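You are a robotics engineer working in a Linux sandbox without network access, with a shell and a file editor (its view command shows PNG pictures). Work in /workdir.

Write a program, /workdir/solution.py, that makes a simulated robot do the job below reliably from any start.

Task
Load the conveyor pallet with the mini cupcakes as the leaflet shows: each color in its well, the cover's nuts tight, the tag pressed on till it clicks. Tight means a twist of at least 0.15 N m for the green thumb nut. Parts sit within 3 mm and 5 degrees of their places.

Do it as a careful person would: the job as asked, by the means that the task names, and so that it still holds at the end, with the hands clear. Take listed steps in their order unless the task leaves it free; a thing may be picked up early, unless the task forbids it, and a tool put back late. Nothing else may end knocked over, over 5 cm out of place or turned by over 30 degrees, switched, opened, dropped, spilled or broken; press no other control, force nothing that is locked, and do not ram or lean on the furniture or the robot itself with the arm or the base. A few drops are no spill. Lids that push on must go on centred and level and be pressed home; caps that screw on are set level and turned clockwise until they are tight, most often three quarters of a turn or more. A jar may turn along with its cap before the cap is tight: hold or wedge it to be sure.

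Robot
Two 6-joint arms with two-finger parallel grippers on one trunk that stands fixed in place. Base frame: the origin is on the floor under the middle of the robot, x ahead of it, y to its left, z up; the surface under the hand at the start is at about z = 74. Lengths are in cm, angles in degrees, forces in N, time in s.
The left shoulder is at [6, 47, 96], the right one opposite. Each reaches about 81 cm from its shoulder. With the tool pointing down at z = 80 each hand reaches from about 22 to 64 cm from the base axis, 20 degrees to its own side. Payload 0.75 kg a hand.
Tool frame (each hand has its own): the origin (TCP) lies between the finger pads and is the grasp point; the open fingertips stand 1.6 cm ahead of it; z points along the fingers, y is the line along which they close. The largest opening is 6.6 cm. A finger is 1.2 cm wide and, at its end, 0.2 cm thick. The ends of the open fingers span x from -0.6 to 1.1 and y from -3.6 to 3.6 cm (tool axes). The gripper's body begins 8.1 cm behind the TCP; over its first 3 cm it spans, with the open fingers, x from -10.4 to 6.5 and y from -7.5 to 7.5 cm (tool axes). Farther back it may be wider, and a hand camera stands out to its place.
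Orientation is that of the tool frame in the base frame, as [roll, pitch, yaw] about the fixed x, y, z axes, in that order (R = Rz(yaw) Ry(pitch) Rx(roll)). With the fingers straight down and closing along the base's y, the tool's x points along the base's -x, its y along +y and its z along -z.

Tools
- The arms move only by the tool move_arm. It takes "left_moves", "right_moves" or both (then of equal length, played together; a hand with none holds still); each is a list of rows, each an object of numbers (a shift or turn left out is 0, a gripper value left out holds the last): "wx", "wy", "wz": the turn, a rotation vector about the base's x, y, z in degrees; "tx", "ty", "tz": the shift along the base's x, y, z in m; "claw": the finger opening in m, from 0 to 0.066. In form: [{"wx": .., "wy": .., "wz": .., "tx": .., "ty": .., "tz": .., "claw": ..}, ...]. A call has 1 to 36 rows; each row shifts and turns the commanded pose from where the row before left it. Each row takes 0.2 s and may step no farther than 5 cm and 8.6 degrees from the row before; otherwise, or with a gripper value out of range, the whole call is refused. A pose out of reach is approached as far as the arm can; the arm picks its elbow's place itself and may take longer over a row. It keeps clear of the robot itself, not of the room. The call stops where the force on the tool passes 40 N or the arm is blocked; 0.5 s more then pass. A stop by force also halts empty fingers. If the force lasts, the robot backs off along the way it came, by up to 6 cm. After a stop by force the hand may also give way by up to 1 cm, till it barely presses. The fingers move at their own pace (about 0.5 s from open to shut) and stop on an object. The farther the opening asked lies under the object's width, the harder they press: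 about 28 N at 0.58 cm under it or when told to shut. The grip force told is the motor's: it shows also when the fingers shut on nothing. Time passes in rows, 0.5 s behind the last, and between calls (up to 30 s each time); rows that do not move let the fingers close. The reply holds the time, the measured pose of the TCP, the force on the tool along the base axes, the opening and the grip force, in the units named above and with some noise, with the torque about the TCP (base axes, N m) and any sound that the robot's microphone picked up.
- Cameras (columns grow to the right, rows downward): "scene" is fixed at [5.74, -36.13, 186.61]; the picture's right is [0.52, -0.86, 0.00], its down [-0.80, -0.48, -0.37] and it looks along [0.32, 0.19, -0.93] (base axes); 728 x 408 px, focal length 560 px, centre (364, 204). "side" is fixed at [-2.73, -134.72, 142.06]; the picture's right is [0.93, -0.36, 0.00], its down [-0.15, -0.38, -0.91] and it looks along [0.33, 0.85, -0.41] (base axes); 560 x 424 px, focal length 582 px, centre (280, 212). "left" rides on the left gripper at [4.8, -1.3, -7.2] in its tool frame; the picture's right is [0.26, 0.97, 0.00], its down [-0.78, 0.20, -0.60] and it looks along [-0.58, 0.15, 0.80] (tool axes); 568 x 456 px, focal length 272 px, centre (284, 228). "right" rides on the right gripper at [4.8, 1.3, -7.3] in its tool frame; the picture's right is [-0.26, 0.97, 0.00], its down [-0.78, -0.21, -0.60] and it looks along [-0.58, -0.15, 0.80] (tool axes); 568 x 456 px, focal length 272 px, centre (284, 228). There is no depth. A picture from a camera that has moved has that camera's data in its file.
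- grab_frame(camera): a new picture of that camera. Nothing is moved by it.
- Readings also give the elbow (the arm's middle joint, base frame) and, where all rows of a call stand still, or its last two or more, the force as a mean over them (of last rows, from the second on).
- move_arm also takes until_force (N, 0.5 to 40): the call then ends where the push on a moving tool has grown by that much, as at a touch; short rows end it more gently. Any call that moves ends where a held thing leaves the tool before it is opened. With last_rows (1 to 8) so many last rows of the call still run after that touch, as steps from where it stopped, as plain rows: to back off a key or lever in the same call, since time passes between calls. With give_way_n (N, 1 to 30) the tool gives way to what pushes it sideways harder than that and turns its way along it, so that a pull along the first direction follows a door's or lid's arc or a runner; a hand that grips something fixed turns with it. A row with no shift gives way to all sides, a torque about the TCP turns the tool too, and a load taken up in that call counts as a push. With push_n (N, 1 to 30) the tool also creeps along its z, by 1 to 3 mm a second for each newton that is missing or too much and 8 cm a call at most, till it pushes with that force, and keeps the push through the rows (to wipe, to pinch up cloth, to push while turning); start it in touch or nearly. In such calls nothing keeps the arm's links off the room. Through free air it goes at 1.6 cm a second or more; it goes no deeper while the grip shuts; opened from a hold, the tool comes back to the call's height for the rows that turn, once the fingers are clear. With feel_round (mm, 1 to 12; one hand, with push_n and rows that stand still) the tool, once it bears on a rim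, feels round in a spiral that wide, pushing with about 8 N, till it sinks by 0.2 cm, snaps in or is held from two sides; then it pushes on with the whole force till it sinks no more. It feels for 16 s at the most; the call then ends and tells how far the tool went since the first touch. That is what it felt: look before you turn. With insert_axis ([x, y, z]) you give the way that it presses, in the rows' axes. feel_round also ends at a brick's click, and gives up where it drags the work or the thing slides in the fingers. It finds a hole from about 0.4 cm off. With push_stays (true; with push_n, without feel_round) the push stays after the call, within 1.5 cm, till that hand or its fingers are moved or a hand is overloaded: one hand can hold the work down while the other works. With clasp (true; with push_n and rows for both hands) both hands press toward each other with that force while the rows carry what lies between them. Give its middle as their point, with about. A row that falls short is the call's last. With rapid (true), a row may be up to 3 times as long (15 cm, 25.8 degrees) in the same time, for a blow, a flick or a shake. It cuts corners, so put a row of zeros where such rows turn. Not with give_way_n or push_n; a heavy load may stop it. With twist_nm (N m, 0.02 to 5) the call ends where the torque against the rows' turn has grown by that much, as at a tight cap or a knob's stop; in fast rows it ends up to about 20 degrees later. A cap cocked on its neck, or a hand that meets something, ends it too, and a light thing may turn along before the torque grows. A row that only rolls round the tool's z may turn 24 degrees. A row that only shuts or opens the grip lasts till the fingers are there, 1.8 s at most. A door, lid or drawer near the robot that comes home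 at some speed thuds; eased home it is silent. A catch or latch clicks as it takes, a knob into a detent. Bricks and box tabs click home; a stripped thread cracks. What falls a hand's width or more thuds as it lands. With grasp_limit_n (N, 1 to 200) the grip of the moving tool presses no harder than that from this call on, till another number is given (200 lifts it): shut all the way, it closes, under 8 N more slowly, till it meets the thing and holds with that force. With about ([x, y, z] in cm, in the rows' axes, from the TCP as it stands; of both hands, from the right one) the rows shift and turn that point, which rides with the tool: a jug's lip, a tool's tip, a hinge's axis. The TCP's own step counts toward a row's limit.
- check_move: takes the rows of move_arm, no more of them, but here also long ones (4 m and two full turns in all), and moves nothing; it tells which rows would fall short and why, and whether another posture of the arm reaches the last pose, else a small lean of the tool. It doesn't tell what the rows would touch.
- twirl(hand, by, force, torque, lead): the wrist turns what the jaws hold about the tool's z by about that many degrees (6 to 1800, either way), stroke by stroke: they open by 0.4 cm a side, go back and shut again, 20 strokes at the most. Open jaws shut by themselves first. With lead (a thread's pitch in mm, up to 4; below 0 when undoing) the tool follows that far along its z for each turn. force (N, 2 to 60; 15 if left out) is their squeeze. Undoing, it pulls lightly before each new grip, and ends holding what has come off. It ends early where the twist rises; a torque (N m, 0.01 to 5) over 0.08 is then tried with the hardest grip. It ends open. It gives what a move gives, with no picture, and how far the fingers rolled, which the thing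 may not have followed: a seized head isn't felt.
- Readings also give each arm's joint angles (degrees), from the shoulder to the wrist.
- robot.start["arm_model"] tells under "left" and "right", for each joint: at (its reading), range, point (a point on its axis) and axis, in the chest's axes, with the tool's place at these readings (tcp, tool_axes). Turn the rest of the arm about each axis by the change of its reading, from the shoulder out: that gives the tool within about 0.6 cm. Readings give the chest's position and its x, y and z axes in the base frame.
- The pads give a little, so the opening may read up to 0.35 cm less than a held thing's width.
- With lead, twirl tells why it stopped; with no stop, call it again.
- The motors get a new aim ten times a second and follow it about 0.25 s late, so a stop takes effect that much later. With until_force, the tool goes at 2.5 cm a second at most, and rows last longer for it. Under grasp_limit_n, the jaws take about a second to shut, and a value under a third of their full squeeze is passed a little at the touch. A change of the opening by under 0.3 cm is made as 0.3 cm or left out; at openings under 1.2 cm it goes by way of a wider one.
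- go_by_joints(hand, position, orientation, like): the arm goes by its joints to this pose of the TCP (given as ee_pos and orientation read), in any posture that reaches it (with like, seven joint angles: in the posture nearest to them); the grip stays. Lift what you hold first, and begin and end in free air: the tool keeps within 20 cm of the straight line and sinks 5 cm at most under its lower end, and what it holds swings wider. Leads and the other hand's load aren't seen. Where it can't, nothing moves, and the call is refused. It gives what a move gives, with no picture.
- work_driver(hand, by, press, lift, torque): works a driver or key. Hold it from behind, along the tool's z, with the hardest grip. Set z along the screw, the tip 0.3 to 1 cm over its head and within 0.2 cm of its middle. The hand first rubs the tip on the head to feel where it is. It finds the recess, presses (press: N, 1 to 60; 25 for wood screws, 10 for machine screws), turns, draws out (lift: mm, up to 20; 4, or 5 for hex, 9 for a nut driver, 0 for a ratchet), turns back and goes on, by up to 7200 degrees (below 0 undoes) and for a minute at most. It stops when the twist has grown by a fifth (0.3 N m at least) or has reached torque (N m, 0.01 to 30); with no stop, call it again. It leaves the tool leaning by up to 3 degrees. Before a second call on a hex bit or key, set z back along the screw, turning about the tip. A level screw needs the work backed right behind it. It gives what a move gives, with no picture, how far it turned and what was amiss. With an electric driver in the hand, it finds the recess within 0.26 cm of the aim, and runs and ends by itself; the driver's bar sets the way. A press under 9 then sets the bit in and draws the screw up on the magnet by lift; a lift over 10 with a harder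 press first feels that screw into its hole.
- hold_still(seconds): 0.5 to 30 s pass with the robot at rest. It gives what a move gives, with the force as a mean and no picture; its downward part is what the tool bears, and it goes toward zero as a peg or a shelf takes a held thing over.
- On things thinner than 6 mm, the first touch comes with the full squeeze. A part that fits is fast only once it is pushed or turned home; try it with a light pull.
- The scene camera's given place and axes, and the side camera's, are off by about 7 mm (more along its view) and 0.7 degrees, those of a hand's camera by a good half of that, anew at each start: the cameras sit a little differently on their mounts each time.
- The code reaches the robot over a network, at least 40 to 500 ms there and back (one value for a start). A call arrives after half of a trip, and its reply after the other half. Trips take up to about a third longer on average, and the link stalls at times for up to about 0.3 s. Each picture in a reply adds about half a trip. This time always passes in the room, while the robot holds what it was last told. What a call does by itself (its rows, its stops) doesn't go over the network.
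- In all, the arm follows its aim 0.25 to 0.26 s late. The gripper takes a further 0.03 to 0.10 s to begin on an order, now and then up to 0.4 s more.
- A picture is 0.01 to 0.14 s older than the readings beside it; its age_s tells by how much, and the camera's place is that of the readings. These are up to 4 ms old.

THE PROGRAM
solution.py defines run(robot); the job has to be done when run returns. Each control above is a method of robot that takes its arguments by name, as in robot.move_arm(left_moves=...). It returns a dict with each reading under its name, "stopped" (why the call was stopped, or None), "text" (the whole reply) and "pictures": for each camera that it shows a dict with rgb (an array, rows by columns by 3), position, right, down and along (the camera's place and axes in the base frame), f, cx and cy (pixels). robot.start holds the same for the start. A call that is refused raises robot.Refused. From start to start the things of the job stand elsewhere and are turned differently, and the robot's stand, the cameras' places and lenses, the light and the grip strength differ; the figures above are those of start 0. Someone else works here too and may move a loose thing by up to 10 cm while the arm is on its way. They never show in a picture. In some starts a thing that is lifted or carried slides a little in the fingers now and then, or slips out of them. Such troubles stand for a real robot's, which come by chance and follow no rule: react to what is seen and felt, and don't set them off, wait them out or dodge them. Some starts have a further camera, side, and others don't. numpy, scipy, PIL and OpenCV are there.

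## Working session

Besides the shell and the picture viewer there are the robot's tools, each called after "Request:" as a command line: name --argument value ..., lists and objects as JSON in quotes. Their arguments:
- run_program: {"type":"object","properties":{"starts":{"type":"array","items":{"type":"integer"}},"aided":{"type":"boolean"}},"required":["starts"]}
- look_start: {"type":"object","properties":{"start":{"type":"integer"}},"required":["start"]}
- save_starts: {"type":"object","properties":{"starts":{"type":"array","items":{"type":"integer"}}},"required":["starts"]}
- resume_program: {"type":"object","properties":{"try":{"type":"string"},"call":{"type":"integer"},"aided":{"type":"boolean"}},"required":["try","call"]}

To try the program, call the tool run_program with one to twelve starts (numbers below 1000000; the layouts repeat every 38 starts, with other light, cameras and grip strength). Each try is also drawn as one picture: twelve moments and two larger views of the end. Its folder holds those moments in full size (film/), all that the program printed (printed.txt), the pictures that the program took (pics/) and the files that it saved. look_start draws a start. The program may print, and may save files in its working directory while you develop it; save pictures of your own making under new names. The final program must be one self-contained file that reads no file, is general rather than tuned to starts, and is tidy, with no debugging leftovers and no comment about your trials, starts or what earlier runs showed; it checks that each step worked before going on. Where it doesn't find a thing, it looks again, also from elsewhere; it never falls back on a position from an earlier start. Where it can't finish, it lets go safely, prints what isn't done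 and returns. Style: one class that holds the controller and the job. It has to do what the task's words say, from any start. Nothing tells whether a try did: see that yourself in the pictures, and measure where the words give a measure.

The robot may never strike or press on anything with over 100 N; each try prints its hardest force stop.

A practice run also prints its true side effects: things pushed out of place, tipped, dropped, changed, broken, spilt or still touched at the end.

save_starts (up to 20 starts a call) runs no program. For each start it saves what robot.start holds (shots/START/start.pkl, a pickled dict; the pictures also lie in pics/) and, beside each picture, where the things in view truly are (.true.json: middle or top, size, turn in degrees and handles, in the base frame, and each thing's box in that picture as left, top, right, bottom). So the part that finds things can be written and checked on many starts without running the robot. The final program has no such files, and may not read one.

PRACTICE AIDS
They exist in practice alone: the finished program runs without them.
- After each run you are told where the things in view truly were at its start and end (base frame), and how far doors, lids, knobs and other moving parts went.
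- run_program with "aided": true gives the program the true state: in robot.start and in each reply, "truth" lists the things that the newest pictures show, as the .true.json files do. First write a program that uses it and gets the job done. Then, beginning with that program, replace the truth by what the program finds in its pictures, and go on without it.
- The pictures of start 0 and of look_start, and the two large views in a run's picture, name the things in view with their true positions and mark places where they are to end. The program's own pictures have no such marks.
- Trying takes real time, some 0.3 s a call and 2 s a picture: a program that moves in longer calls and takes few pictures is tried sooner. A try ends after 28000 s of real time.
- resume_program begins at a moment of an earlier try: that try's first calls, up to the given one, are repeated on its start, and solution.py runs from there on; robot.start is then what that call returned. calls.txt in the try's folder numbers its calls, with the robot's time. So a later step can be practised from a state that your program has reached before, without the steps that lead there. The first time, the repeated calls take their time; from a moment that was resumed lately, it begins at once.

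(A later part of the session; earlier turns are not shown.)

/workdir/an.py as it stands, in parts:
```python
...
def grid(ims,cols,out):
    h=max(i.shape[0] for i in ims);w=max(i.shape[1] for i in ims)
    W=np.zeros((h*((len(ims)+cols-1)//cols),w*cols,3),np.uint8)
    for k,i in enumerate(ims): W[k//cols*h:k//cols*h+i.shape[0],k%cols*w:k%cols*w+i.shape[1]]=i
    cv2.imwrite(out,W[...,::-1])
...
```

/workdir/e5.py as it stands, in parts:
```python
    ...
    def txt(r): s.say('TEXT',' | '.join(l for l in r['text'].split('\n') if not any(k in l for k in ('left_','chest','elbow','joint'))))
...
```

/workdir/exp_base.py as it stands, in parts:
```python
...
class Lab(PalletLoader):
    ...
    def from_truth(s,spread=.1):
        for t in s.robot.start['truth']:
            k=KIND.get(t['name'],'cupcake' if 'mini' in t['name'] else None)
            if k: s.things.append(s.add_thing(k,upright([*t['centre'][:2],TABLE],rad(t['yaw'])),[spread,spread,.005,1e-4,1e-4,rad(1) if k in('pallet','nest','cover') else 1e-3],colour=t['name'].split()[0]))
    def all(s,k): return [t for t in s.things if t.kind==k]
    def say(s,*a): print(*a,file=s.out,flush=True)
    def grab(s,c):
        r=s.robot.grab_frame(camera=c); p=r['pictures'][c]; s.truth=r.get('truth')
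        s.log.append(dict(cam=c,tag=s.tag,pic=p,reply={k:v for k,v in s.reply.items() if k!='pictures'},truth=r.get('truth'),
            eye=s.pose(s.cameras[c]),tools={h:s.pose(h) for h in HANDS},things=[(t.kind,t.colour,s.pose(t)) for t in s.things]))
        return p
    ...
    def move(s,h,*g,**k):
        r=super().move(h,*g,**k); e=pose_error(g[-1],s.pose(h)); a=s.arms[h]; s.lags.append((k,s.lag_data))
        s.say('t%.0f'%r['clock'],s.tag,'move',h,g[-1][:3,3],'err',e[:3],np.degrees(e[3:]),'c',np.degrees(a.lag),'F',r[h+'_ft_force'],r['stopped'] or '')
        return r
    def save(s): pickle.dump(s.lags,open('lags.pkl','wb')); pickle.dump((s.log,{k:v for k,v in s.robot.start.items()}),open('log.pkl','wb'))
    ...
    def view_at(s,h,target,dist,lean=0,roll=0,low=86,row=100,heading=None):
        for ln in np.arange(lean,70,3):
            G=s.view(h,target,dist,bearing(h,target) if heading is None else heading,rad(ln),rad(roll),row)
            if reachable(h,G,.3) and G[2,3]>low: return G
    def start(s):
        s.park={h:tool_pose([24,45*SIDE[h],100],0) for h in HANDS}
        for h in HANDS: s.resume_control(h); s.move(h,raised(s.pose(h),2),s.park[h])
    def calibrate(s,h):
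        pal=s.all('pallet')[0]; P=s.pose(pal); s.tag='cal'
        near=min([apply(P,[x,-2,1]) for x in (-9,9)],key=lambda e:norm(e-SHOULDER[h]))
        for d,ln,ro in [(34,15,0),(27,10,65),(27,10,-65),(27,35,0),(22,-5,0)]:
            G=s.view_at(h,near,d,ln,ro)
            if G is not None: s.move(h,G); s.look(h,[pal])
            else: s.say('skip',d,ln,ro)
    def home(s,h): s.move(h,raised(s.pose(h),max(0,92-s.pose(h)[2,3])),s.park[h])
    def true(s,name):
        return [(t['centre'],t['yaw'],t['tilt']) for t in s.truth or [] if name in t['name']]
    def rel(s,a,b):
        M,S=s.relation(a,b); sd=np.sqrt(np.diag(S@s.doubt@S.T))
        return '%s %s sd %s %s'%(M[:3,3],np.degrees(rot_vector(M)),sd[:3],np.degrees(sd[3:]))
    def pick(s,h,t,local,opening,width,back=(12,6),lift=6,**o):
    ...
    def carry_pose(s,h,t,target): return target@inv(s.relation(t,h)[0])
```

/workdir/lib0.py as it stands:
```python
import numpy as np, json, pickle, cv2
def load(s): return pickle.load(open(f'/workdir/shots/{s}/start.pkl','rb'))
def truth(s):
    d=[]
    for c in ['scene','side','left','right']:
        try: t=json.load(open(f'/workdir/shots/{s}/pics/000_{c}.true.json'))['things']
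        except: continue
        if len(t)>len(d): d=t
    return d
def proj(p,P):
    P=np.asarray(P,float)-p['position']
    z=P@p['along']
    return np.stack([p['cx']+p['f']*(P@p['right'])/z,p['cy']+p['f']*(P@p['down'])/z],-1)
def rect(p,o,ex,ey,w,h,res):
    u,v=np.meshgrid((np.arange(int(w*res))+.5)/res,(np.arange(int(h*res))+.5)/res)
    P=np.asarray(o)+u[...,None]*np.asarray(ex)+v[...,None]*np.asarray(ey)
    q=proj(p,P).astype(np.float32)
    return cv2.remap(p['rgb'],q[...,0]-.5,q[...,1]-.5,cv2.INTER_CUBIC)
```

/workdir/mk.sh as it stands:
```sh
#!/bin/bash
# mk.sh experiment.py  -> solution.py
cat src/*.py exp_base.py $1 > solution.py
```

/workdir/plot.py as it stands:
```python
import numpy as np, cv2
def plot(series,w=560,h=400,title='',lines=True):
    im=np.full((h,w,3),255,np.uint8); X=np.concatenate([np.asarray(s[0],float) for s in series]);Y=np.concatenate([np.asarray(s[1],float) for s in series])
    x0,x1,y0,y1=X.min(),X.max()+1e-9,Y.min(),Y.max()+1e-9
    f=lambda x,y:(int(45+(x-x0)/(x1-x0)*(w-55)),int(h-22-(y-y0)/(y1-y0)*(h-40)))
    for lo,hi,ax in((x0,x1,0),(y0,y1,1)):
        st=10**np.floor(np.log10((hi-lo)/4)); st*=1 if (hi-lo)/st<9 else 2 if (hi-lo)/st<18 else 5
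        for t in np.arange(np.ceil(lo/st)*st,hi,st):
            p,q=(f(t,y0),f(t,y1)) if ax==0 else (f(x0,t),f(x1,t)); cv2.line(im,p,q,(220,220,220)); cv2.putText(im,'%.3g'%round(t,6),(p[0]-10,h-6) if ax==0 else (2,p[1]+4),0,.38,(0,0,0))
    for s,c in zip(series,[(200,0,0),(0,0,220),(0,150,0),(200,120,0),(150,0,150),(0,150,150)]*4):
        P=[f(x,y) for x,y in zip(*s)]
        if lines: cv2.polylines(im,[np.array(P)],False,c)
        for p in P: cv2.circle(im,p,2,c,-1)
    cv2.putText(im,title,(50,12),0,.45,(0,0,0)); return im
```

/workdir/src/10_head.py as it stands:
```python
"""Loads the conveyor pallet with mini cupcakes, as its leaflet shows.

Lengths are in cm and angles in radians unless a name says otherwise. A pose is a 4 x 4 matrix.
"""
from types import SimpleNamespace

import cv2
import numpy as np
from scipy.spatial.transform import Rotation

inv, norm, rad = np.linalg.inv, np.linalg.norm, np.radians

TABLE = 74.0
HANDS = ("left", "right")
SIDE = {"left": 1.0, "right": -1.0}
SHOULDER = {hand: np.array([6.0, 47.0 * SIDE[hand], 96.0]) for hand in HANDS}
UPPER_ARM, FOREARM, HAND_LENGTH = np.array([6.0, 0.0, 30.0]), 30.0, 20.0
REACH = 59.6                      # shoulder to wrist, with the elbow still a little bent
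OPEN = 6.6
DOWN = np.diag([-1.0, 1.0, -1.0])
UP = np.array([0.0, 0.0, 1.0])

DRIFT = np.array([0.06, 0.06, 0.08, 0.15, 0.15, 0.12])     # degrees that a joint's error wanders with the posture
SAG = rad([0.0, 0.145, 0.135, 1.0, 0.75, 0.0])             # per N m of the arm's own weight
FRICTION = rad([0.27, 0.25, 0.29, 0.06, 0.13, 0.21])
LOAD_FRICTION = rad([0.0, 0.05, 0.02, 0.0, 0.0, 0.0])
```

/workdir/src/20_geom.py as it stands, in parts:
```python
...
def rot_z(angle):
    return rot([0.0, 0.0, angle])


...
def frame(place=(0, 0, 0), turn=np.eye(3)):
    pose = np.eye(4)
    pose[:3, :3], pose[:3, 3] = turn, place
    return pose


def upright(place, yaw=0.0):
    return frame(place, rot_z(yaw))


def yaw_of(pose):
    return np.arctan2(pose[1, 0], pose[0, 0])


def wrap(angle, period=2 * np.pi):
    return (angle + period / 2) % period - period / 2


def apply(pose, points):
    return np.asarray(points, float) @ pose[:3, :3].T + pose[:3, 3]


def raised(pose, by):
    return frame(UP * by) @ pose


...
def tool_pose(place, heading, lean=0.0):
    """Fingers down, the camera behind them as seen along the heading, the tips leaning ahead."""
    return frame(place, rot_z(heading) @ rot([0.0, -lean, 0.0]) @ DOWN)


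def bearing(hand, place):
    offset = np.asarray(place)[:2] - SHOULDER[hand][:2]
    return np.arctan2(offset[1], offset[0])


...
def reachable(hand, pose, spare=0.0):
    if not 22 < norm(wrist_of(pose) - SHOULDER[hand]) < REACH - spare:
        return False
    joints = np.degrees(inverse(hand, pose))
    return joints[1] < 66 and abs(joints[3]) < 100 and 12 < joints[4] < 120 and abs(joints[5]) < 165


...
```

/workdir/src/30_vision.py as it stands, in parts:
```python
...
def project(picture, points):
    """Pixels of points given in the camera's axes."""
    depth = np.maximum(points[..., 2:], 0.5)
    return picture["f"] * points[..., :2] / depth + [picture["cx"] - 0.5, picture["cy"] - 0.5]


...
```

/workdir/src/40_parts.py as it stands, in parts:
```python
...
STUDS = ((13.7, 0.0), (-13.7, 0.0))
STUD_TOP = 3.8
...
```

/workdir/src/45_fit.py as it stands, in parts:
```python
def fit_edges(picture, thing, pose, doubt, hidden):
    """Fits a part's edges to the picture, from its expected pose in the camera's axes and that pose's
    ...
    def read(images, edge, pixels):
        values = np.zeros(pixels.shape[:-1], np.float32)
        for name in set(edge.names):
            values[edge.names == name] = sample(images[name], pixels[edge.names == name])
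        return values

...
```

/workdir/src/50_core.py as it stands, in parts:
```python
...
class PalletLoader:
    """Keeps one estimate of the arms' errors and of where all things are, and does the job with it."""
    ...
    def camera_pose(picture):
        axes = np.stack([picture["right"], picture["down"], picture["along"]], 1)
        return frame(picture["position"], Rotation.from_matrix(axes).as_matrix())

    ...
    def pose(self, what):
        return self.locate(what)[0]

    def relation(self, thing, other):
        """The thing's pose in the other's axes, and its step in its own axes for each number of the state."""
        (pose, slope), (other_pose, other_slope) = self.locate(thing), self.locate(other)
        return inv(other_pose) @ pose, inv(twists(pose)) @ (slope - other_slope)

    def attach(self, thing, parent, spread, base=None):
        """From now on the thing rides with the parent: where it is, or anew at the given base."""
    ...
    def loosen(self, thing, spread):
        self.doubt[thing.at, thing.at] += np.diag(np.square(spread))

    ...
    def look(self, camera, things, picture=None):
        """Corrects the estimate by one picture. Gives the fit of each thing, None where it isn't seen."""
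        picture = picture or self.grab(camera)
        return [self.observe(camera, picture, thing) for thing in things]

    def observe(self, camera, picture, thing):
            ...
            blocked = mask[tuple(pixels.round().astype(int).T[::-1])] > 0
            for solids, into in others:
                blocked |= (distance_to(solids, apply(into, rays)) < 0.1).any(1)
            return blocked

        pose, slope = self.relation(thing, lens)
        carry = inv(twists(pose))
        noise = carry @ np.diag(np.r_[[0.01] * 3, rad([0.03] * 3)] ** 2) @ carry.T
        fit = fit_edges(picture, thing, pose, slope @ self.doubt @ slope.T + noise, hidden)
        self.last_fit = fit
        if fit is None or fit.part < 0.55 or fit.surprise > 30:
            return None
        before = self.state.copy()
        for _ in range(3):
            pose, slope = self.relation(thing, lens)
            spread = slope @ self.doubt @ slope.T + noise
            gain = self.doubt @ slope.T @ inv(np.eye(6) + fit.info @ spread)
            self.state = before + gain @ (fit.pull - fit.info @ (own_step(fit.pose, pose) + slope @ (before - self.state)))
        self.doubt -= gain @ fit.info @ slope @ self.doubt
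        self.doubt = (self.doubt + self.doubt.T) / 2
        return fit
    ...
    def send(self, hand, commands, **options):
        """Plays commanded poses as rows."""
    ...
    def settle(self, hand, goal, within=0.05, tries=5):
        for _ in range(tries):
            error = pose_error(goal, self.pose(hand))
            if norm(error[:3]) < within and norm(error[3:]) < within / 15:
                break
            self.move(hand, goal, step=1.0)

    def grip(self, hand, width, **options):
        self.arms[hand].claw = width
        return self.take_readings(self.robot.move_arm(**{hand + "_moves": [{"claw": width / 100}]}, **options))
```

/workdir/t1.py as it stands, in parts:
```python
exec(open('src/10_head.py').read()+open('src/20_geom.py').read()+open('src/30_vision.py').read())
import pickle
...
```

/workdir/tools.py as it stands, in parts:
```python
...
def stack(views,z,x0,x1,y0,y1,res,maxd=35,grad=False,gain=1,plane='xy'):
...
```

View /workdir/v/a.png

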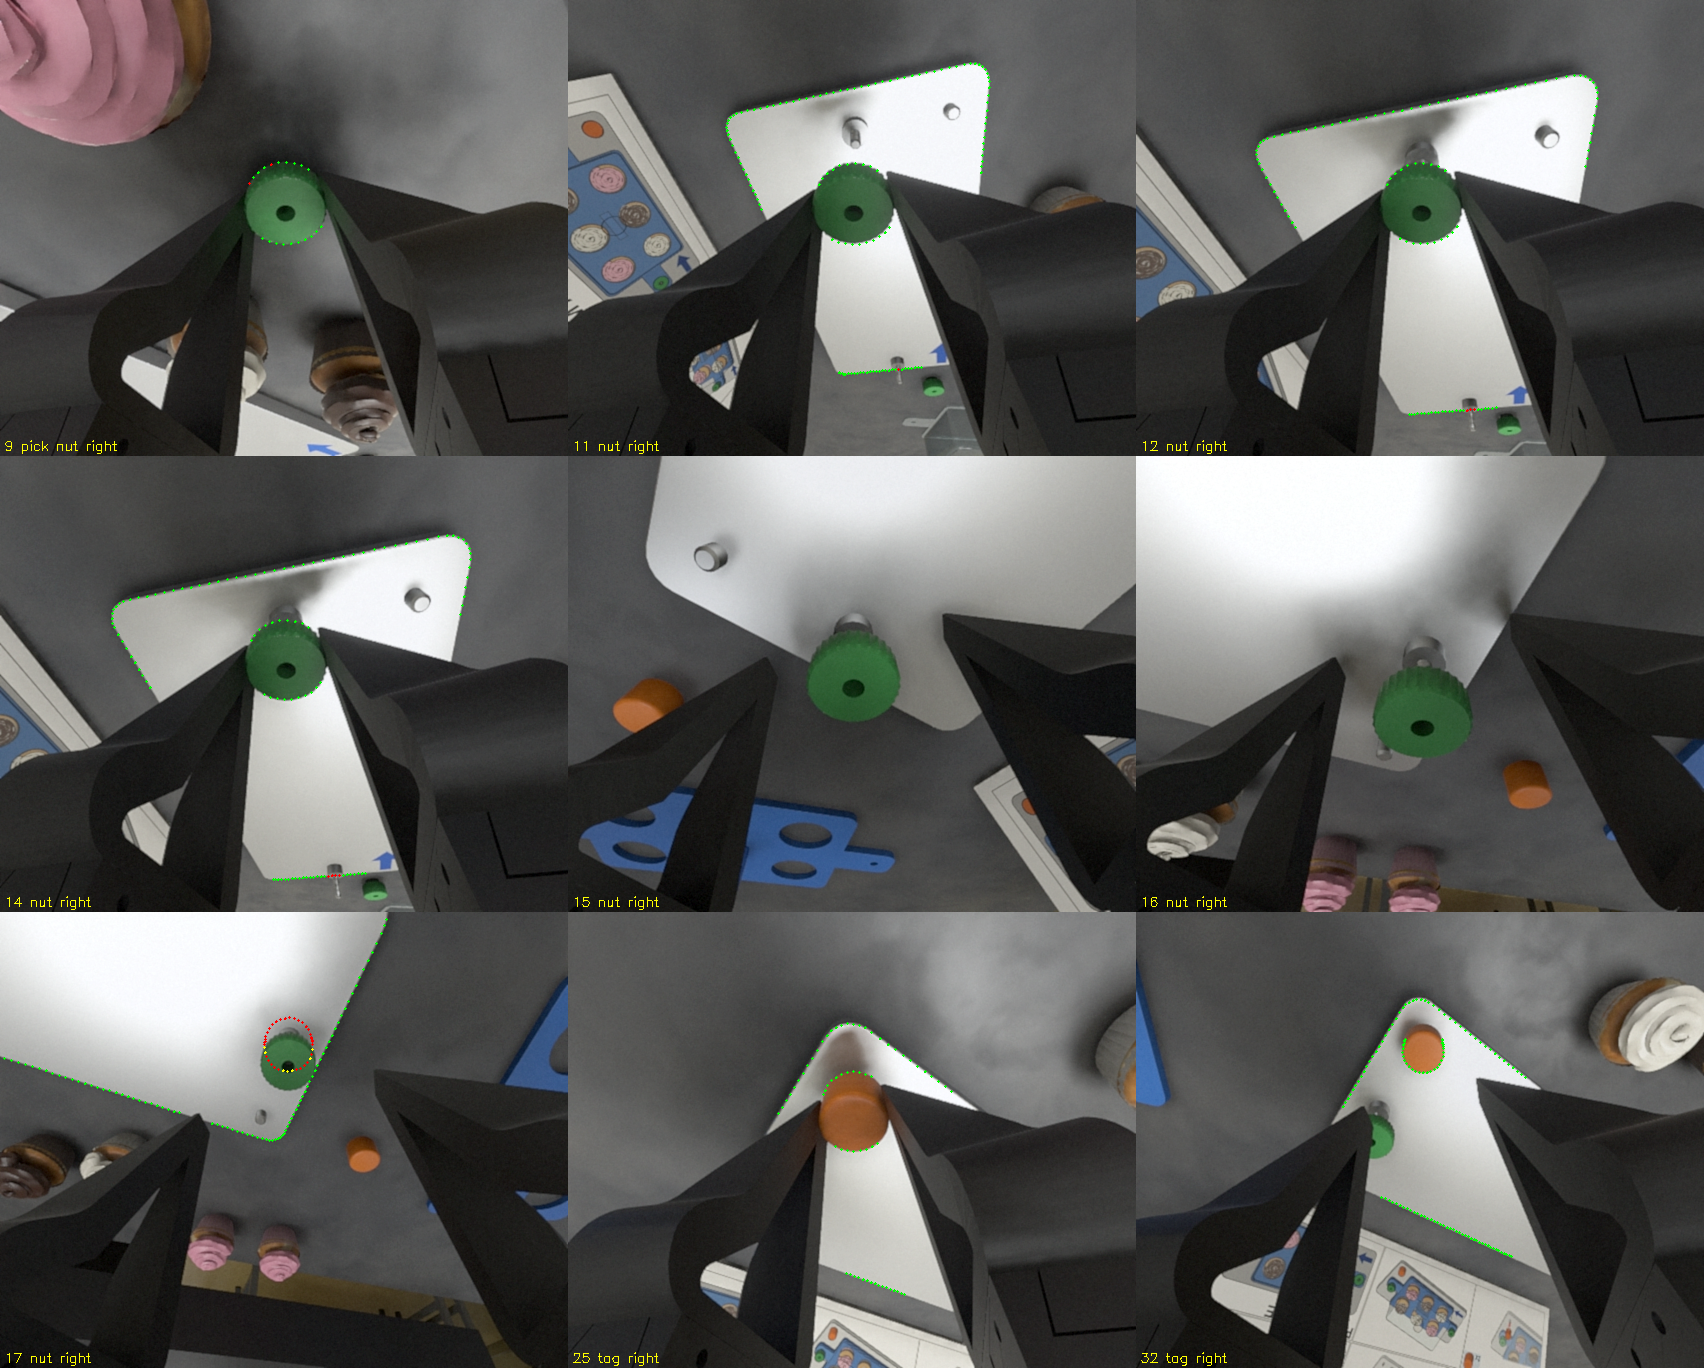

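```bash
cd /workdir; python - <<'E'
p='src/50_core.py'; t=open(p).read()
old=t[t.index("        fit = fit_edges(picture, thing, pose, slope"):t.index("        before = self.state.copy()")]
new='''        doubt = slope @ self.doubt @ slope.T + noise
        fit = fit_edges(picture, thing, pose, doubt, hidden)
        if fit and (fit.part < 0.8 or fit.surprise > 20):
            slack = SLACK_HELD if thing.parent in HANDS else SLACK_RESTING
            moved = fit_edges(picture, thing, pose, doubt + np.diag(slack ** 2), hidden)
            if moved and moved.part > max(0.7, fit.part + (0.1 if fit.surprise < 20 else -0.02)) and moved.surprise < 20:
                self.loosen(thing, slack)
                fit = moved
        self.last_fit = fit
        if fit is None or fit.part < 0.6 or fit.surprise > 25:
            return None
'''
t=t.replace(old,new); open(p,'w').write(t)
p='src/10_head.py'; t=open(p).read()
t+='''SLACK_HELD = np.r_[0.3, 0.3, 0.3, rad([4.0, 4.0, 3.0])]    # how far a thing may have shifted unnoticed
SLACK_RESTING = np.r_[0.6, 0.6, 0.0, rad([0.0, 0.0, 3.0])]
'''
open(p,'w').write(t)
p='exp_base.py'; t=open(p).read()
t+='''    def txt(s,r,h): s.say('TEXT',' | '.join(l for l in r['text'].split('\\n') if not any(k in l for k in (HANDS[h=='left']+'_','chest','elbow','joint'))))
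    def plate_on(s,h,part,local_of,z0,opening):
        pal=s.all('pallet')[0]; o=HANDS[h=='left']; seat=lambda:s.pose(pal)@frame([0,0,z0]); best=None
        for ln in range(0,45,5):
            for a in local_of[1]:
                local=tool_pose([0,0,local_of[0]],a,rad(ln))@frame([-.3,0,0])
                for f in (0,np.pi):
                    A=s.pose(part)@local; B=seat()@upright([0,0,0],f)@local
                    c=abs(wrap(yaw_of(B@frame(turn=DOWN))-bearing(h,B[:3,3])))+ln*.1
                    if all(reachable(h,M,.6) for M in (A,raised(A,8),B,raised(B,6))) and (best is None or c<best[0]): best=(c,local,f,ln,a)
        c,local,f,ln,a=best; s.say('grasp',ln,a,f)
        s.pick(h,part,local,opening,0,lift=11)
        top=STUD_TOP-z0
        goal=lambda z,dx=0,dy=0,da=0:s.carry_pose(h,part,seat()@upright([dx,dy,z],f+rad(da)))
        s.tag='carry'; s.move(h,goal(8)); s.look(h,[part,pal])
        s.move(h,goal(top+.8),step=1.5); s.look(h,[part,pal])
        ear=min([apply(s.pose(pal),[x,y,3.8]) for x,y in STUDS],key=lambda e:norm(e-SHOULDER[o]))
        s.move(o,s.view_at(o,ear,19,25,low=82,row=130))
        def see(): s.loosen(part,[.03,.03,.03,.005,.005,.005]); s.look(h,[part,pal]); s.look(o,[pal,part])
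        see(); s.tag='fit'
        for k in range(5):
            s.move(h,goal(top+.35),step=1); s.settle(h,goal(top+.35),.07,3); see(); s.say('ABOVE',s.rel(part,pal))
            w=[goal(top-.3)]+[goal(top-.35-.02*i,r*np.cos(i*np.pi/4),r*np.sin(i*np.pi/4),3*r*np.sin(i*np.pi/2.7)) for i in range(20) for r in [.16*min(1,(i+1)/6,(20-i)/4)]]+[goal(top-.8)]
            s.move(h,*w,step=.5,free=False); see(); s.say('BELOW',s.rel(part,pal),s.true(part.kind))
            M=s.relation(part,pal)[0]
            if max(apply(M,[x,y,0])[2] for x,y in STUDS)<STUD_TOP-.4: break
        s.move(h,goal(-.3),step=.5,free=False); see(); s.say('DOWN',s.rel(part,pal),s.true(part.kind))
        s.grip(h,opening); s.attach(part,pal,[.1,.1,.1,.02,.02,.01]); s.look(o,[pal,part]); s.move(h,raised(s.pose(h),8)); s.look(h,[pal,part]); s.say('END',s.rel(part,pal),s.true(part.kind))
        s.home(o); s.home(h)
'''
open(p,'w').write(t)
E
cat > e6.py <<'E'

def run(robot):
    s=Lab(robot); s.from_truth(.1)
    try:
        s.start(); pal=s.all('pallet')[0]; nest=s.all('nest')[0]; cover=s.all('cover')[0]; s.tag='scene'; s.look('scene',[pal,nest])
        s.calibrate('left'); s.home('left'); s.calibrate('right')
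        s.plate_on('right',nest,(2.75,(0,np.pi)),2.0,3.5)
        s.plate_on('left',cover,(8.0,rad(np.arange(0,360,15))),2.45,5.5)
        h='left'; nut=min(s.all('nut'),key=lambda t:norm(s.pose(t)[:3,3]-SHOULDER[h]))
        def local(t,z): return inv(upright([0,0,0],yaw_of(s.pose(t))))@tool_pose([0,0,z],bearing(h,s.pose(t)[:3,3]))@frame([-.3,0,0])
        def over(t,x,y,z,hd):
            M=tool_pose([0,0,0],hd); return frame(apply(s.pose(pal),[x,y,z])-apply(M,s.relation(t,h)[0][:3,3]),M[:3,:3])
        s.pick(h,nut,local(nut,1.9),4.4,0,lift=12)
        hd=yaw_of(s.pose(pal)); G=lambda z:over(nut,-13.7,0,z,hd)
        s.tag='nut'; s.move(h,G(11)); s.look(h,[pal,nut]); s.move(h,G(4.2),step=1.5); s.look(h,[pal,nut]); s.settle(h,G(4.2),.05,4); s.look(h,[pal,nut]); s.say('ABOVE',s.rel(nut,pal))
        s.move(h,G(3.3),step=.4,free=False); s.loosen(nut,[.1,.1,.1,.02,.02,.01]); s.look(h,[pal,nut]); s.say('BELOW',s.rel(nut,pal),s.true('nut'))
        def roll(a,**o): r=s.send(h,[s.arms[h].command@frame(turn=rot_z(rad(a)))],**o); return r
        def st(r): return 't%.0f j6 %.1f M %s F %s w %.2f %s %s'%(r['clock'],np.degrees(s.arms[h].joints[5]),r[h+'_moment'],r[h+'_ft_force'],r[h+'_grip_width'],s.pose(h)[:3,3],r['stopped'] or r.get('heard',''))
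        s.say('ROLL',st(roll(10))); s.grip(h,3.3)
        for sg in (1,-1):
            for k in range(9):
                r=roll(5*sg); s.say('ROLL',sg,st(r))
                if abs(r[h+'_moment'][2])>.2: break
            s.grab(h); roll(-5*sg*(k+1)-(10 if sg>0 else 0))
        s.say('ROLL',st(roll(-15)))
        for k in range(130):
            s.grip(h,0,grasp_limit_n=10); r=roll(30); 
            if k%6==0: s.grab(h)
            s.say('TW',k,st(r),s.true('nut')[s.all('nut').index(nut)] if k%6==0 else '')
            if abs(r[h+'_moment'][2])>.15: break
            s.grip(h,3.3); roll(-30)
        s.grab(h); s.say(s.true('nut'))
        for F in (10,15,25):
            s.grip(h,3.3); roll(-30); s.grip(h,0,grasp_limit_n=F)
            for k in range(10): r=roll(3); s.say('TI',F,st(r))
            s.grab(h); s.say(s.true('nut'))
        s.grip(h,3.3); s.move(h,raised(s.pose(h),8))
    finally: s.save()
E
sed -i 's/s.all(.nut.).index(nut)/[t is nut for t in s.all("nut")].index(True)/' e6.py; ./mk.sh e6.py
```

```text
(no output)
```

Request:
run_program --starts '[24]' --aided true

```text
start 24: the program ran to its end; ended at 748 s after 530 calls; force stops 0; side effects: none; picture: runs/014_start24/film.png
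truly, at the start (base frame, cm): conveyor pallet middle [46.5, -3.5, 75.9], turned -90.0 degrees; nest plate middle [39.4, -43.1, 75.8], turned -29.0 degrees; pink mini cupcake middle [40.9, -25.0, 76.7], turned -20.0 degrees; white mini cupcake middle [30.8, 17.2, 76.7], turned 100.0 degrees; brown mini cupcake middle [31.8, 0.1, 76.7], turned 179.0 degrees; white mini cupcake middle [32.7, -14.1, 76.7], turned 111.0 degrees; brown mini cupcake middle [24.3, -4.6, 76.7], turned -42.0 degrees; pink mini cupcake middle [31.2, -23.5, 76.7], turned 92.0 degrees; clear cover middle [38.5, 38.2, 77.9], turned -54.0 degrees; green thumb nut middle [53.2, 15.8, 74.8], turned -107.0 degrees; green thumb nut middle [41.0, 16.4, 74.8], turned 65.0 degrees; orange tag middle [47.6, -24.7, 74.9], turned 85.0 degrees; cupcake pallet leaflet middle [69.6, -9.6, 87.3], turned -90.0 degrees
truly, at the end (base frame, cm): conveyor pallet middle [46.4, -3.5, 75.9], turned -89.0 degrees; nest plate middle [46.3, -3.4, 77.8], turned 91.0 degrees; pink mini cupcake middle [40.9, -25.0, 76.7], turned -20.0 degrees; white mini cupcake middle [30.8, 17.2, 76.7], turned 100.0 degrees; brown mini cupcake middle [31.8, 0.1, 76.7], turned 179.0 degrees; white mini cupcake middle [32.7, -14.1, 76.7], turned 111.0 degrees; brown mini cupcake middle [24.3, -4.6, 76.7], turned -42.0 degrees; pink mini cupcake middle [31.2, -23.5, 76.7], turned 92.0 degrees; clear cover middle [46.4, -3.5, 80.6], turned -90.0 degrees; green thumb nut middle [53.2, 15.8, 74.8], turned -107.0 degrees; green thumb nut middle [46.2, 10.2, 77.8], turned -28.0 degrees; orange tag middle [47.6, -24.7, 74.9], turned 85.0 degrees; cupcake pallet leaflet middle [69.6, -9.6, 87.3], turned -90.0 degrees
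```

```bash
cd /workdir; grep -E "grasp|grip |rel |ABOVE|BELOW|END|skip|DOWN|TEXT|ROLL|TI|^\[" runs/014_start24/log.txt | cut -c1-200; grep TW runs/014_start24/log.txt | awk 'NR%6==1' | cut -c1-200; grep TW runs/014_start24/log.txt | tail -3
```

```text
grasp 10 0 3.141592653589793
rel before [0.73 0.07 2.63] [   0.04 -170.24    0.07] sd [0.07 0.07 0.13] [0.15 0.12 0.48]
grip 1.16 31.8 
rel shut [0.71 0.02 2.63] [   0.04 -170.34    0.33] sd [0.07 0.07 0.13] [0.19 0.23 0.48]
rel up [0.72 0.02 2.63] [  -0.08 -170.45    0.48] sd [0.07 0.07 0.13] [0.19 0.22 0.48] [([39.3, -43.3, 86.6], -29.0, 0)]
ABOVE [0.03 0.01 3.98] [ -0.03  -0.07 179.98] sd [0.03 0.02 0.04] [0.16 0.17 0.11]
BELOW [ 0.02 -0.04  2.91] [   0.06    0.06 -179.92] sd [0.03 0.02 0.04] [0.15 0.16 0.1 ] [([46.5, -3.5, 78.8], 90.0, 0)]
DOWN [-0.04 -0.06  1.95] [   0.35    0.16 -179.94] sd [0.03 0.02 0.04] [0.15 0.16 0.09] [([46.4, -3.4, 77.8], 90.0, 0)]
END [-0.06 -0.08  1.95] [   0.49    0.75 -180.  ] sd [0.02 0.02 0.03] [0.18 0.16 0.09] [([46.4, -3.4, 77.8], 90.0, 0)]
grasp 25 1.0471975511965976 0
rel before [3.63 0.03 7.25] [  78.67 -136.39  -17.39] sd [0.07 0.07 0.09] [0.14 0.21 0.44]
grip 3.09 32.5 
rel shut [3.64 0.08 7.25] [  78.74 -136.47  -17.41] sd [0.07 0.07 0.09] [0.19 0.22 0.44]
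rel up [3.63 0.08 7.25] [  78.78 -136.6   -17.35] sd [0.07 0.07 0.09] [0.19 0.21 0.44] [([38.2, 38.5, 88.6], -54.0, 1)]
ABOVE [-0.08  0.15  4.14] [ 0.41 -0.12  0.05] sd [0.03 0.03 0.04] [0.21 0.13 0.11]
BELOW [-0.02  0.16  3.58] [-0.03 -0.49  1.19] sd [0.03 0.03 0.04] [0.24 0.13 0.11] [([46.8, -3.5, 81.4], -89.0, 1)]
ABOVE [ 0.03 -0.06  4.  ] [ 0.32  0.32 -0.1 ] sd [0.03 0.03 0.04] [0.27 0.14 0.11]
BELOW [0.06 0.02 3.14] [0.14 0.01 0.22] sd [0.03 0.03 0.04] [0.27 0.19 0.11] [([46.6, -3.5, 81.1], -90.0, 1)]
DOWN [ 0.03 -0.01  2.58] [-0.18  0.05 -0.48] sd [0.03 0.03 0.04] [0.25 0.21 0.11] [([46.6, -3.4, 80.6], -90.0, 2)]
END [ 0.   -0.01  2.51] [ 0.29  0.   -0.45] sd [0.02 0.02 0.04] [0.16 0.13 0.09] [([46.5, -3.5, 80.5], -90.0, 0)]
rel before [0.38 0.05 1.9 ] [-143.8  -108.12    0.3 ] sd [0.06 0.06 0.09] [0.2  0.14 0.53]
grip 2.55 32.2 
rel shut [0.35 0.09 1.91] [143.82 108.12   0.21] sd [0.06 0.06 0.1 ] [1.15 1.15 1.8 ]
rel up [0.35 0.1  1.96] [-143.84 -108.15   -0.11] sd [0.06 0.07 0.1 ] [1.56 1.59 2.13] [([53.2, 15.8, 74.8], -107.0, 0), ([40.9, 16.5, 86.7], 65.0, 0)]
ABOVE [-13.86  -0.15   3.99] [ -0.21   0.79 106.11] sd [0.03 0.03 0.05] [1.45 1.54 2.08]
BELOW [-13.67   0.06   3.42] [ -0.37   0.17 106.1 ] sd [0.04 0.05 0.08] [1.79 1.88 2.15] [([53.2, 15.8, 74.8], -107.0, 0), ([46.4, 10.2, 78.4], 16.0, 0)]
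ROLL t242 j6 53.9 M [-0.06, -0.01, 0.13] F [0.7, -2.1, 1.2] w 2.55 [46.55  9.98 79.42] 
ROLL 1 t244 j6 59.1 M [-0.01, -0.02, 0.06] F [1.3, -1.1, -0.8] w 3.26 [46.62  9.91 79.35] 
ROLL 1 t245 j6 64.1 M [-0.01, -0.05, 0.06] F [-3.0, 1.5, 0.0] w 3.26 [46.56 10.01 79.36] 
ROLL 1 t246 j6 69.1 M [0.03, 0.06, 0.06] F [-1.2, 0.3, 0.6] w 3.26 [46.49  9.98 79.37] 
ROLL 1 t247 j6 74.3 M [-0.1, -0.03, 0.11] F [2.4, -0.9, 0.7] w 3.26 [46.65  9.99 79.37] 
ROLL 1 t248 j6 79.3 M [-0.03, -0.07, 0.06] F [-2.4, 1.5, -0.8] w 3.26 [46.67 10.12 79.36] 
ROLL 1 t248 j6 84.2 M [-0.14, 0.02, 0.17] F [-5.7, 6.5, 0.6] w 3.26 [46.7  10.26 79.37] 
ROLL 1 t249 j6 89.4 M [0.0, 0.03, 0.1] F [3.2, -0.4, -0.2] w 3.26 [47.03 10.34 79.38] 
ROLL 1 t250 j6 93.8 M [-0.13, 0.05, 0.19] F [3.4, -0.4, 0.7] w 3.26 [47.11 10.47 79.39] 
ROLL 1 t251 j6 99.1 M [-0.05, -0.06, 0.11] F [-4.0, 5.3, 0.1] w 3.26 [47.03 10.56 79.4 ] 
ROLL -1 t254 j6 39.9 M [-0.01, -0.05, -0.06] F [-3.3, 3.9, 0.1] w 3.26 [46.66 10.16 79.43] 
ROLL -1 t255 j6 35.1 M [0.04, -0.03, -0.07] F [3.2, -2.8, -0.2] w 3.26 [46.74 10.07 79.43] 
ROLL -1 t256 j6 29.6 M [0.04, 0.07, -0.04] F [1.6, -1.2, -0.6] w 3.26 [46.7  10.12 79.44] 
ROLL -1 t257 j6 25.0 M [-0.03, -0.06, -0.1] F [-1.1, 2.2, -0.5] w 3.26 [46.66 10.13 79.44] 
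ROLL -1 t258 j6 19.8 M [-0.09, -0.03, -0.08] F [-1.9, 3.2, -0.3] w 3.26 [46.66 10.17 79.41] 
ROLL -1 t259 j6 14.9 M [0.01, 0.06, -0.09] F [-2.5, 3.5, 0.8] w 3.26 [46.59 10.18 79.41] 
ROLL -1 t260 j6 10.2 M [0.05, 0.0, -0.07] F [-1.7, 2.2, 0.5] w 3.26 [46.6  10.16 79.41] 
ROLL -1 t261 j6 5.1 M [-0.55, -0.04, -0.32] F [-2.9, 4.1, 4.7] w 3.26 [46.6  10.3  79.44] 
ROLL t264 j6 29.9 M [0.01, -0.09, -0.13] F [-6.7, 6.4, -0.4] w 3.26 [46.61 10.18 79.45] 
[([53.2, 15.8, 74.8], -107.0, 0), ([46.2, 10.2, 77.8], 3.0, 0)]
TI 10 t710 j6 31.9 M [0.01, 0.17, 0.14] F [-1.5, 0.9, 0.4] w 2.65 [46.38  9.89 79.47] 
TI 10 t711 j6 34.4 M [-0.08, 0.08, 0.19] F [-0.4, -0.2, 1.8] w 2.65 [46.38  9.89 79.47] 
TI 10 t712 j6 37.7 M [-0.09, 0.01, 0.21] F [0.0, -1.3, 0.5] w 2.65 [46.35  9.88 79.47] 
TI 10 t712 j6 40.5 M [-0.08, -0.05, 0.23] F [-4.5, 2.5, 0.4] w 2.65 [46.31  9.86 79.47] 
TI 10 t713 j6 43.8 M [-0.04, -0.01, 0.25] F [-4.2, 3.2, 0.3] w 2.69 [46.29  9.82 79.46] 
TI 10 t714 j6 46.7 M [-0.15, -0.03, 0.29] F [-4.3, 3.2, -0.8] w 2.69 [46.27  9.79 79.46] 
TI 10 t715 j6 49.6 M [0.01, 0.07, 0.22] F [-1.0, -1.7, 0.6] w 2.69 [46.24  9.74 79.46] 
TI 10 t716 j6 52.5 M [-0.01, -0.04, 0.22] F [-4.6, 1.9, 0.2] w 2.69 [46.21  9.72 79.46] 
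TI 10 t717 j6 55.6 M [0.08, 0.04, 0.19] F [-0.4, -1.6, 1.7] w 2.72 [46.17  9.68 79.46] 
TI 10 t718 j6 58.8 M [-0.06, 0.0, 0.2] F [-1.9, -1.1, 1.6] w 2.72 [46.13  9.62 79.44] 
[([53.2, 15.8, 74.8], -107.0, 0), ([46.2, 10.2, 77.8], -11.0, 0)]
TI 15 t723 j6 32.1 M [-0.1, -0.06, 0.09] F [-7.2, 7.2, -0.1] w 2.62 [46.37  9.91 79.46] 
TI 15 t724 j6 35.0 M [0.06, 0.14, 0.11] F [0.3, -1.3, 0.5] w 2.58 [46.38  9.85 79.46] 
TI 15 t725 j6 37.9 M [-0.13, -0.08, 0.21] F [-6.9, 6.1, -0.1] w 2.58 [46.34  9.86 79.46] 
TI 15 t726 j6 40.7 M [-0.1, -0.02, 0.28] F [-5.1, 2.2, 0.3] w 2.58 [46.34  9.85 79.47] 
TI 15 t726 j6 43.4 M [-0.06, -0.08, 0.26] F [-4.6, 3.6, 0.8] w 2.58 [46.32  9.84 79.47] 
TI 15 t727 j6 46.6 M [-0.13, -0.05, 0.39] F [-5.3, 3.1, 1.0] w 2.58 [46.29  9.83 79.47] 
TI 15 t728 j6 49.4 M [0.11, 0.09, 0.32] F [-2.1, 0.2, -0.2] w 2.58 [46.26  9.82 79.46] 
TI 15 t729 j6 52.3 M [-0.04, -0.08, 0.37] F [-1.0, -1.6, 1.4] w 2.58 [46.24  9.81 79.46] 
TI 15 t730 j6 55.6 M [-0.06, -0.07, 0.32] F [-5.2, 2.3, 0.6] w 2.62 [46.2   9.77 79.47] 
TI 15 t731 j6 58.3 M [-0.11, -0.07, 0.32] F [-5.3, 2.0, 0.5] w 2.65 [46.16  9.74 79.46] 
[([53.2, 15.8, 74.8], -107.0, 0), ([46.2, 10.2, 77.8], -25.0, 0)]
TI 25 t736 j6 31.4 M [-0.07, -0.11, 0.3] F [-3.9, 3.4, -0.1] w 2.69 [46.39  9.83 79.43] 
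TI 25 t737 j6 34.5 M [0.11, 0.14, 0.29] F [4.7, -6.1, 1.4] w 2.69 [46.38  9.78 79.43] 
TI 25 t738 j6 37.5 M [-0.01, -0.09, 0.26] F [-4.5, 2.2, -0.1] w 2.65 [46.34  9.81 79.43] 
TI 25 t739 j6 40.8 M [0.09, 0.17, 0.26] F [5.4, -5.9, 1.0] w 2.65 [46.32  9.74 79.41] 
TI 25 t740 j6 44.0 M [-0.04, -0.08, 0.13] F [-7.2, 6.1, 0.3] w 2.62 [46.28  9.79 79.42] 
TI 25 t740 j6 46.8 M [0.04, 0.14, 0.13] F [-0.5, -2.0, 0.7] w 2.58 [46.27  9.76 79.42] 
TI 25 t741 j6 49.6 M [0.0, 0.06, 0.22] F [-1.7, -1.5, 1.0] w 2.58 [46.22  9.74 79.42] 
TI 25 t742 j6 52.3 M [0.04, -0.04, 0.33] F [-4.0, 2.6, -0.8] w 2.55 [46.21  9.73 79.42] 
TI 25 t743 j6 55.4 M [-0.01, -0.02, 0.33] F [-4.8, 1.8, 0.3] w 2.55 [46.18  9.71 79.42] 
TI 25 t744 j6 58.0 M [0.02, -0.04, 0.39] F [-1.2, -1.5, 0.9] w 2.58 [46.16  9.67 79.42] 
[([53.2, 15.8, 74.8], -107.0, 0), ([46.2, 10.2, 77.8], -28.0, 0)]
TW 0 t267 j6 59.1 M [-0.09, -0.01, 0.14] F [-0.3, 0.4, 1.9] w 2.72 [46.47 10.02 79.42]  ([46.5, 10.2, 78.4], -12.0, 0)
TW 6 t301 j6 59.0 M [-0.1, -0.02, 0.11] F [-0.1, -0.8, 1.2] w 2.58 [46.44 10.05 79.41]  ([46.4, 10.2, 78.3], -177.0, 0)
TW 12 t334 j6 58.8 M [0.09, 0.15, 0.11] F [0.2, -1.3, 1.0] w 2.65 [46.39  9.94 79.43]  ([46.4, 10.2, 78.3], 10.0, 0)
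TW 18 t367 j6 58.8 M [0.01, -0.04, 0.11] F [4.3, -4.3, 3.5] w 2.69 [46.4   9.96 79.5 ]  ([46.4, 10.2, 78.2], -164.0, 0)
TW 24 t400 j6 59.0 M [-0.06, -0.02, 0.14] F [2.0, -3.0, 2.3] w 2.72 [46.36  9.86 79.46]  ([46.4, 10.2, 78.2], 24.0, 0)
TW 30 t433 j6 59.1 M [-0.11, -0.08, 0.1] F [-0.8, -0.4, 0.2] w 2.58 [46.36  9.99 79.38]  ([46.4, 10.2, 78.2], -141.0, 0)
TW 36 t467 j6 58.9 M [-0.05, -0.05, 0.09] F [-0.3, -0.7, 2.9] w 2.69 [46.31  9.92 79.46]  ([46.3, 10.2, 78.1], 53.0, 0)
TW 42 t501 j6 59.2 M [-0.1, 0.06, 0.14] F [-2.0, 0.1, -0.6] w 2.58 [46.2   9.71 79.38]  ([46.3, 10.2, 78.1], -106.0, 0)
TW 48 t536 j6 58.9 M [0.01, -0.09, 0.07] F [-2.7, 0.8, 2.7] w 2.65 [46.24  9.85 79.54]  ([46.3, 10.2, 78.0], 83.0, 0)
TW 54 t570 j6 58.8 M [-0.06, -0.01, 0.12] F [-1.9, -0.7, 1.3] w 2.72 [46.22  9.83 79.43]  ([46.3, 10.2, 78.0], -82.0, 0)
TW 60 t604 j6 59.0 M [-0.12, -0.15, 0.08] F [-2.6, 0.7, 0.3] w 2.65 [46.2   9.8  79.39]  ([46.3, 10.2, 77.9], 117.0, 0)
TW 66 t637 j6 58.9 M [0.08, 0.02, 0.09] F [3.5, -4.6, 3.1] w 2.72 [46.19  9.81 79.46]  ([46.3, 10.2, 77.9], -48.0, 0)
TW 72 t670 j6 59.0 M [-0.04, -0.08, 0.1] F [-1.0, -1.6, 3.1] w 2.69 [46.22  9.94 79.41]  ([46.3, 10.2, 77.8], 155.0, 0)
TW 78 t704 j6 59.1 M [0.11, 0.12, 0.16] F [1.1, -3.1, 1.8] w 2.58 [46.18  9.83 79.43]  ([46.2, 10.2, 77.8], 3.0, 0)
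TW 76 t693 j6 59.0 M [-0.04, 0.01, 0.08] F [-1.8, -0.6, 2.8] w 2.69 [46.18  9.81 79.47]  
TW 77 t698 j6 59.2 M [-0.02, -0.06, 0.12] F [-5.6, 2.9, 2.0] w 2.72 [46.18  9.86 79.47]  
TW 78 t704 j6 59.1 M [0.11, 0.12, 0.16] F [1.1, -3.1, 1.8] w 2.58 [46.18  9.83 79.43]  ([46.2, 10.2, 77.8], 3.0, 0)
```

```bash
cd /workdir; cat > c3.py <<'E'
from tools import *
from lib0 import truth,load
C=[];L=[]
for s in range(38):
    st=load(s); p=st['pictures']['scene']; C.append([*p['position'],*p['along'],p['f']])
    T=truth(s); l=[t for t in T if 'leaflet' in t['name']][0]; P=[t for t in T if 'conveyor' in t['name']][0]
    L.append([*l['centre'][:2],l['yaw'],l['centre'][0]-P['centre'][0],l['centre'][1]-P['centre'][1],min(t['centre'][0] for t in T if 'mini' in t['name'])-P['centre'][0],'side' in st['pictures']])
C=np.array(C);L=np.array(L); print(C.min(0),C.max(0)); print(L.min(0),L.max(0),L.mean(0)); print(st.keys())
ims=[]
for s in range(0,38,2):
    p=load(s)['pictures']['scene']; E=PalletLoader.camera_pose(p)
    x,y=np.meshgrid(np.arange(90,-5,-1/2.4),np.arange(65,-85,-1/2.4),indexing='ij')
    im=cv2.remap(p['rgb'],*np.moveaxis(project(p,apply(inv(E),np.stack([x,y,0*x+74],-1))).astype(np.float32),-1,0),cv2.INTER_LINEAR)
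    im=(255*(im/255.)**.6).astype(np.uint8)
    for X in (20,30): cv2.line(im,(0,int((90-X)*2.4)),(12,int((90-X)*2.4)),(255,0,0))
    cv2.putText(im,str(s),(3,14),0,.5,(255,255,0)); ims.append(im)
grid(ims+[ims[0]*0],5,'v/a.png')
E
python c3.py
```

```text
Traceback (most recent call last):
  File "/workdir/c3.py", line 6, in <module>
    T=truth(s); l=[t for t in T if 'leaflet' in t['name']][0]; P=[t for t in T if 'conveyor' in t['name']][0]
                  ~~~~~~~~~~~~~~~~~~~~~~~~~~~~~~~~~~~~~~~~^^^
IndexError: list index out of range
```

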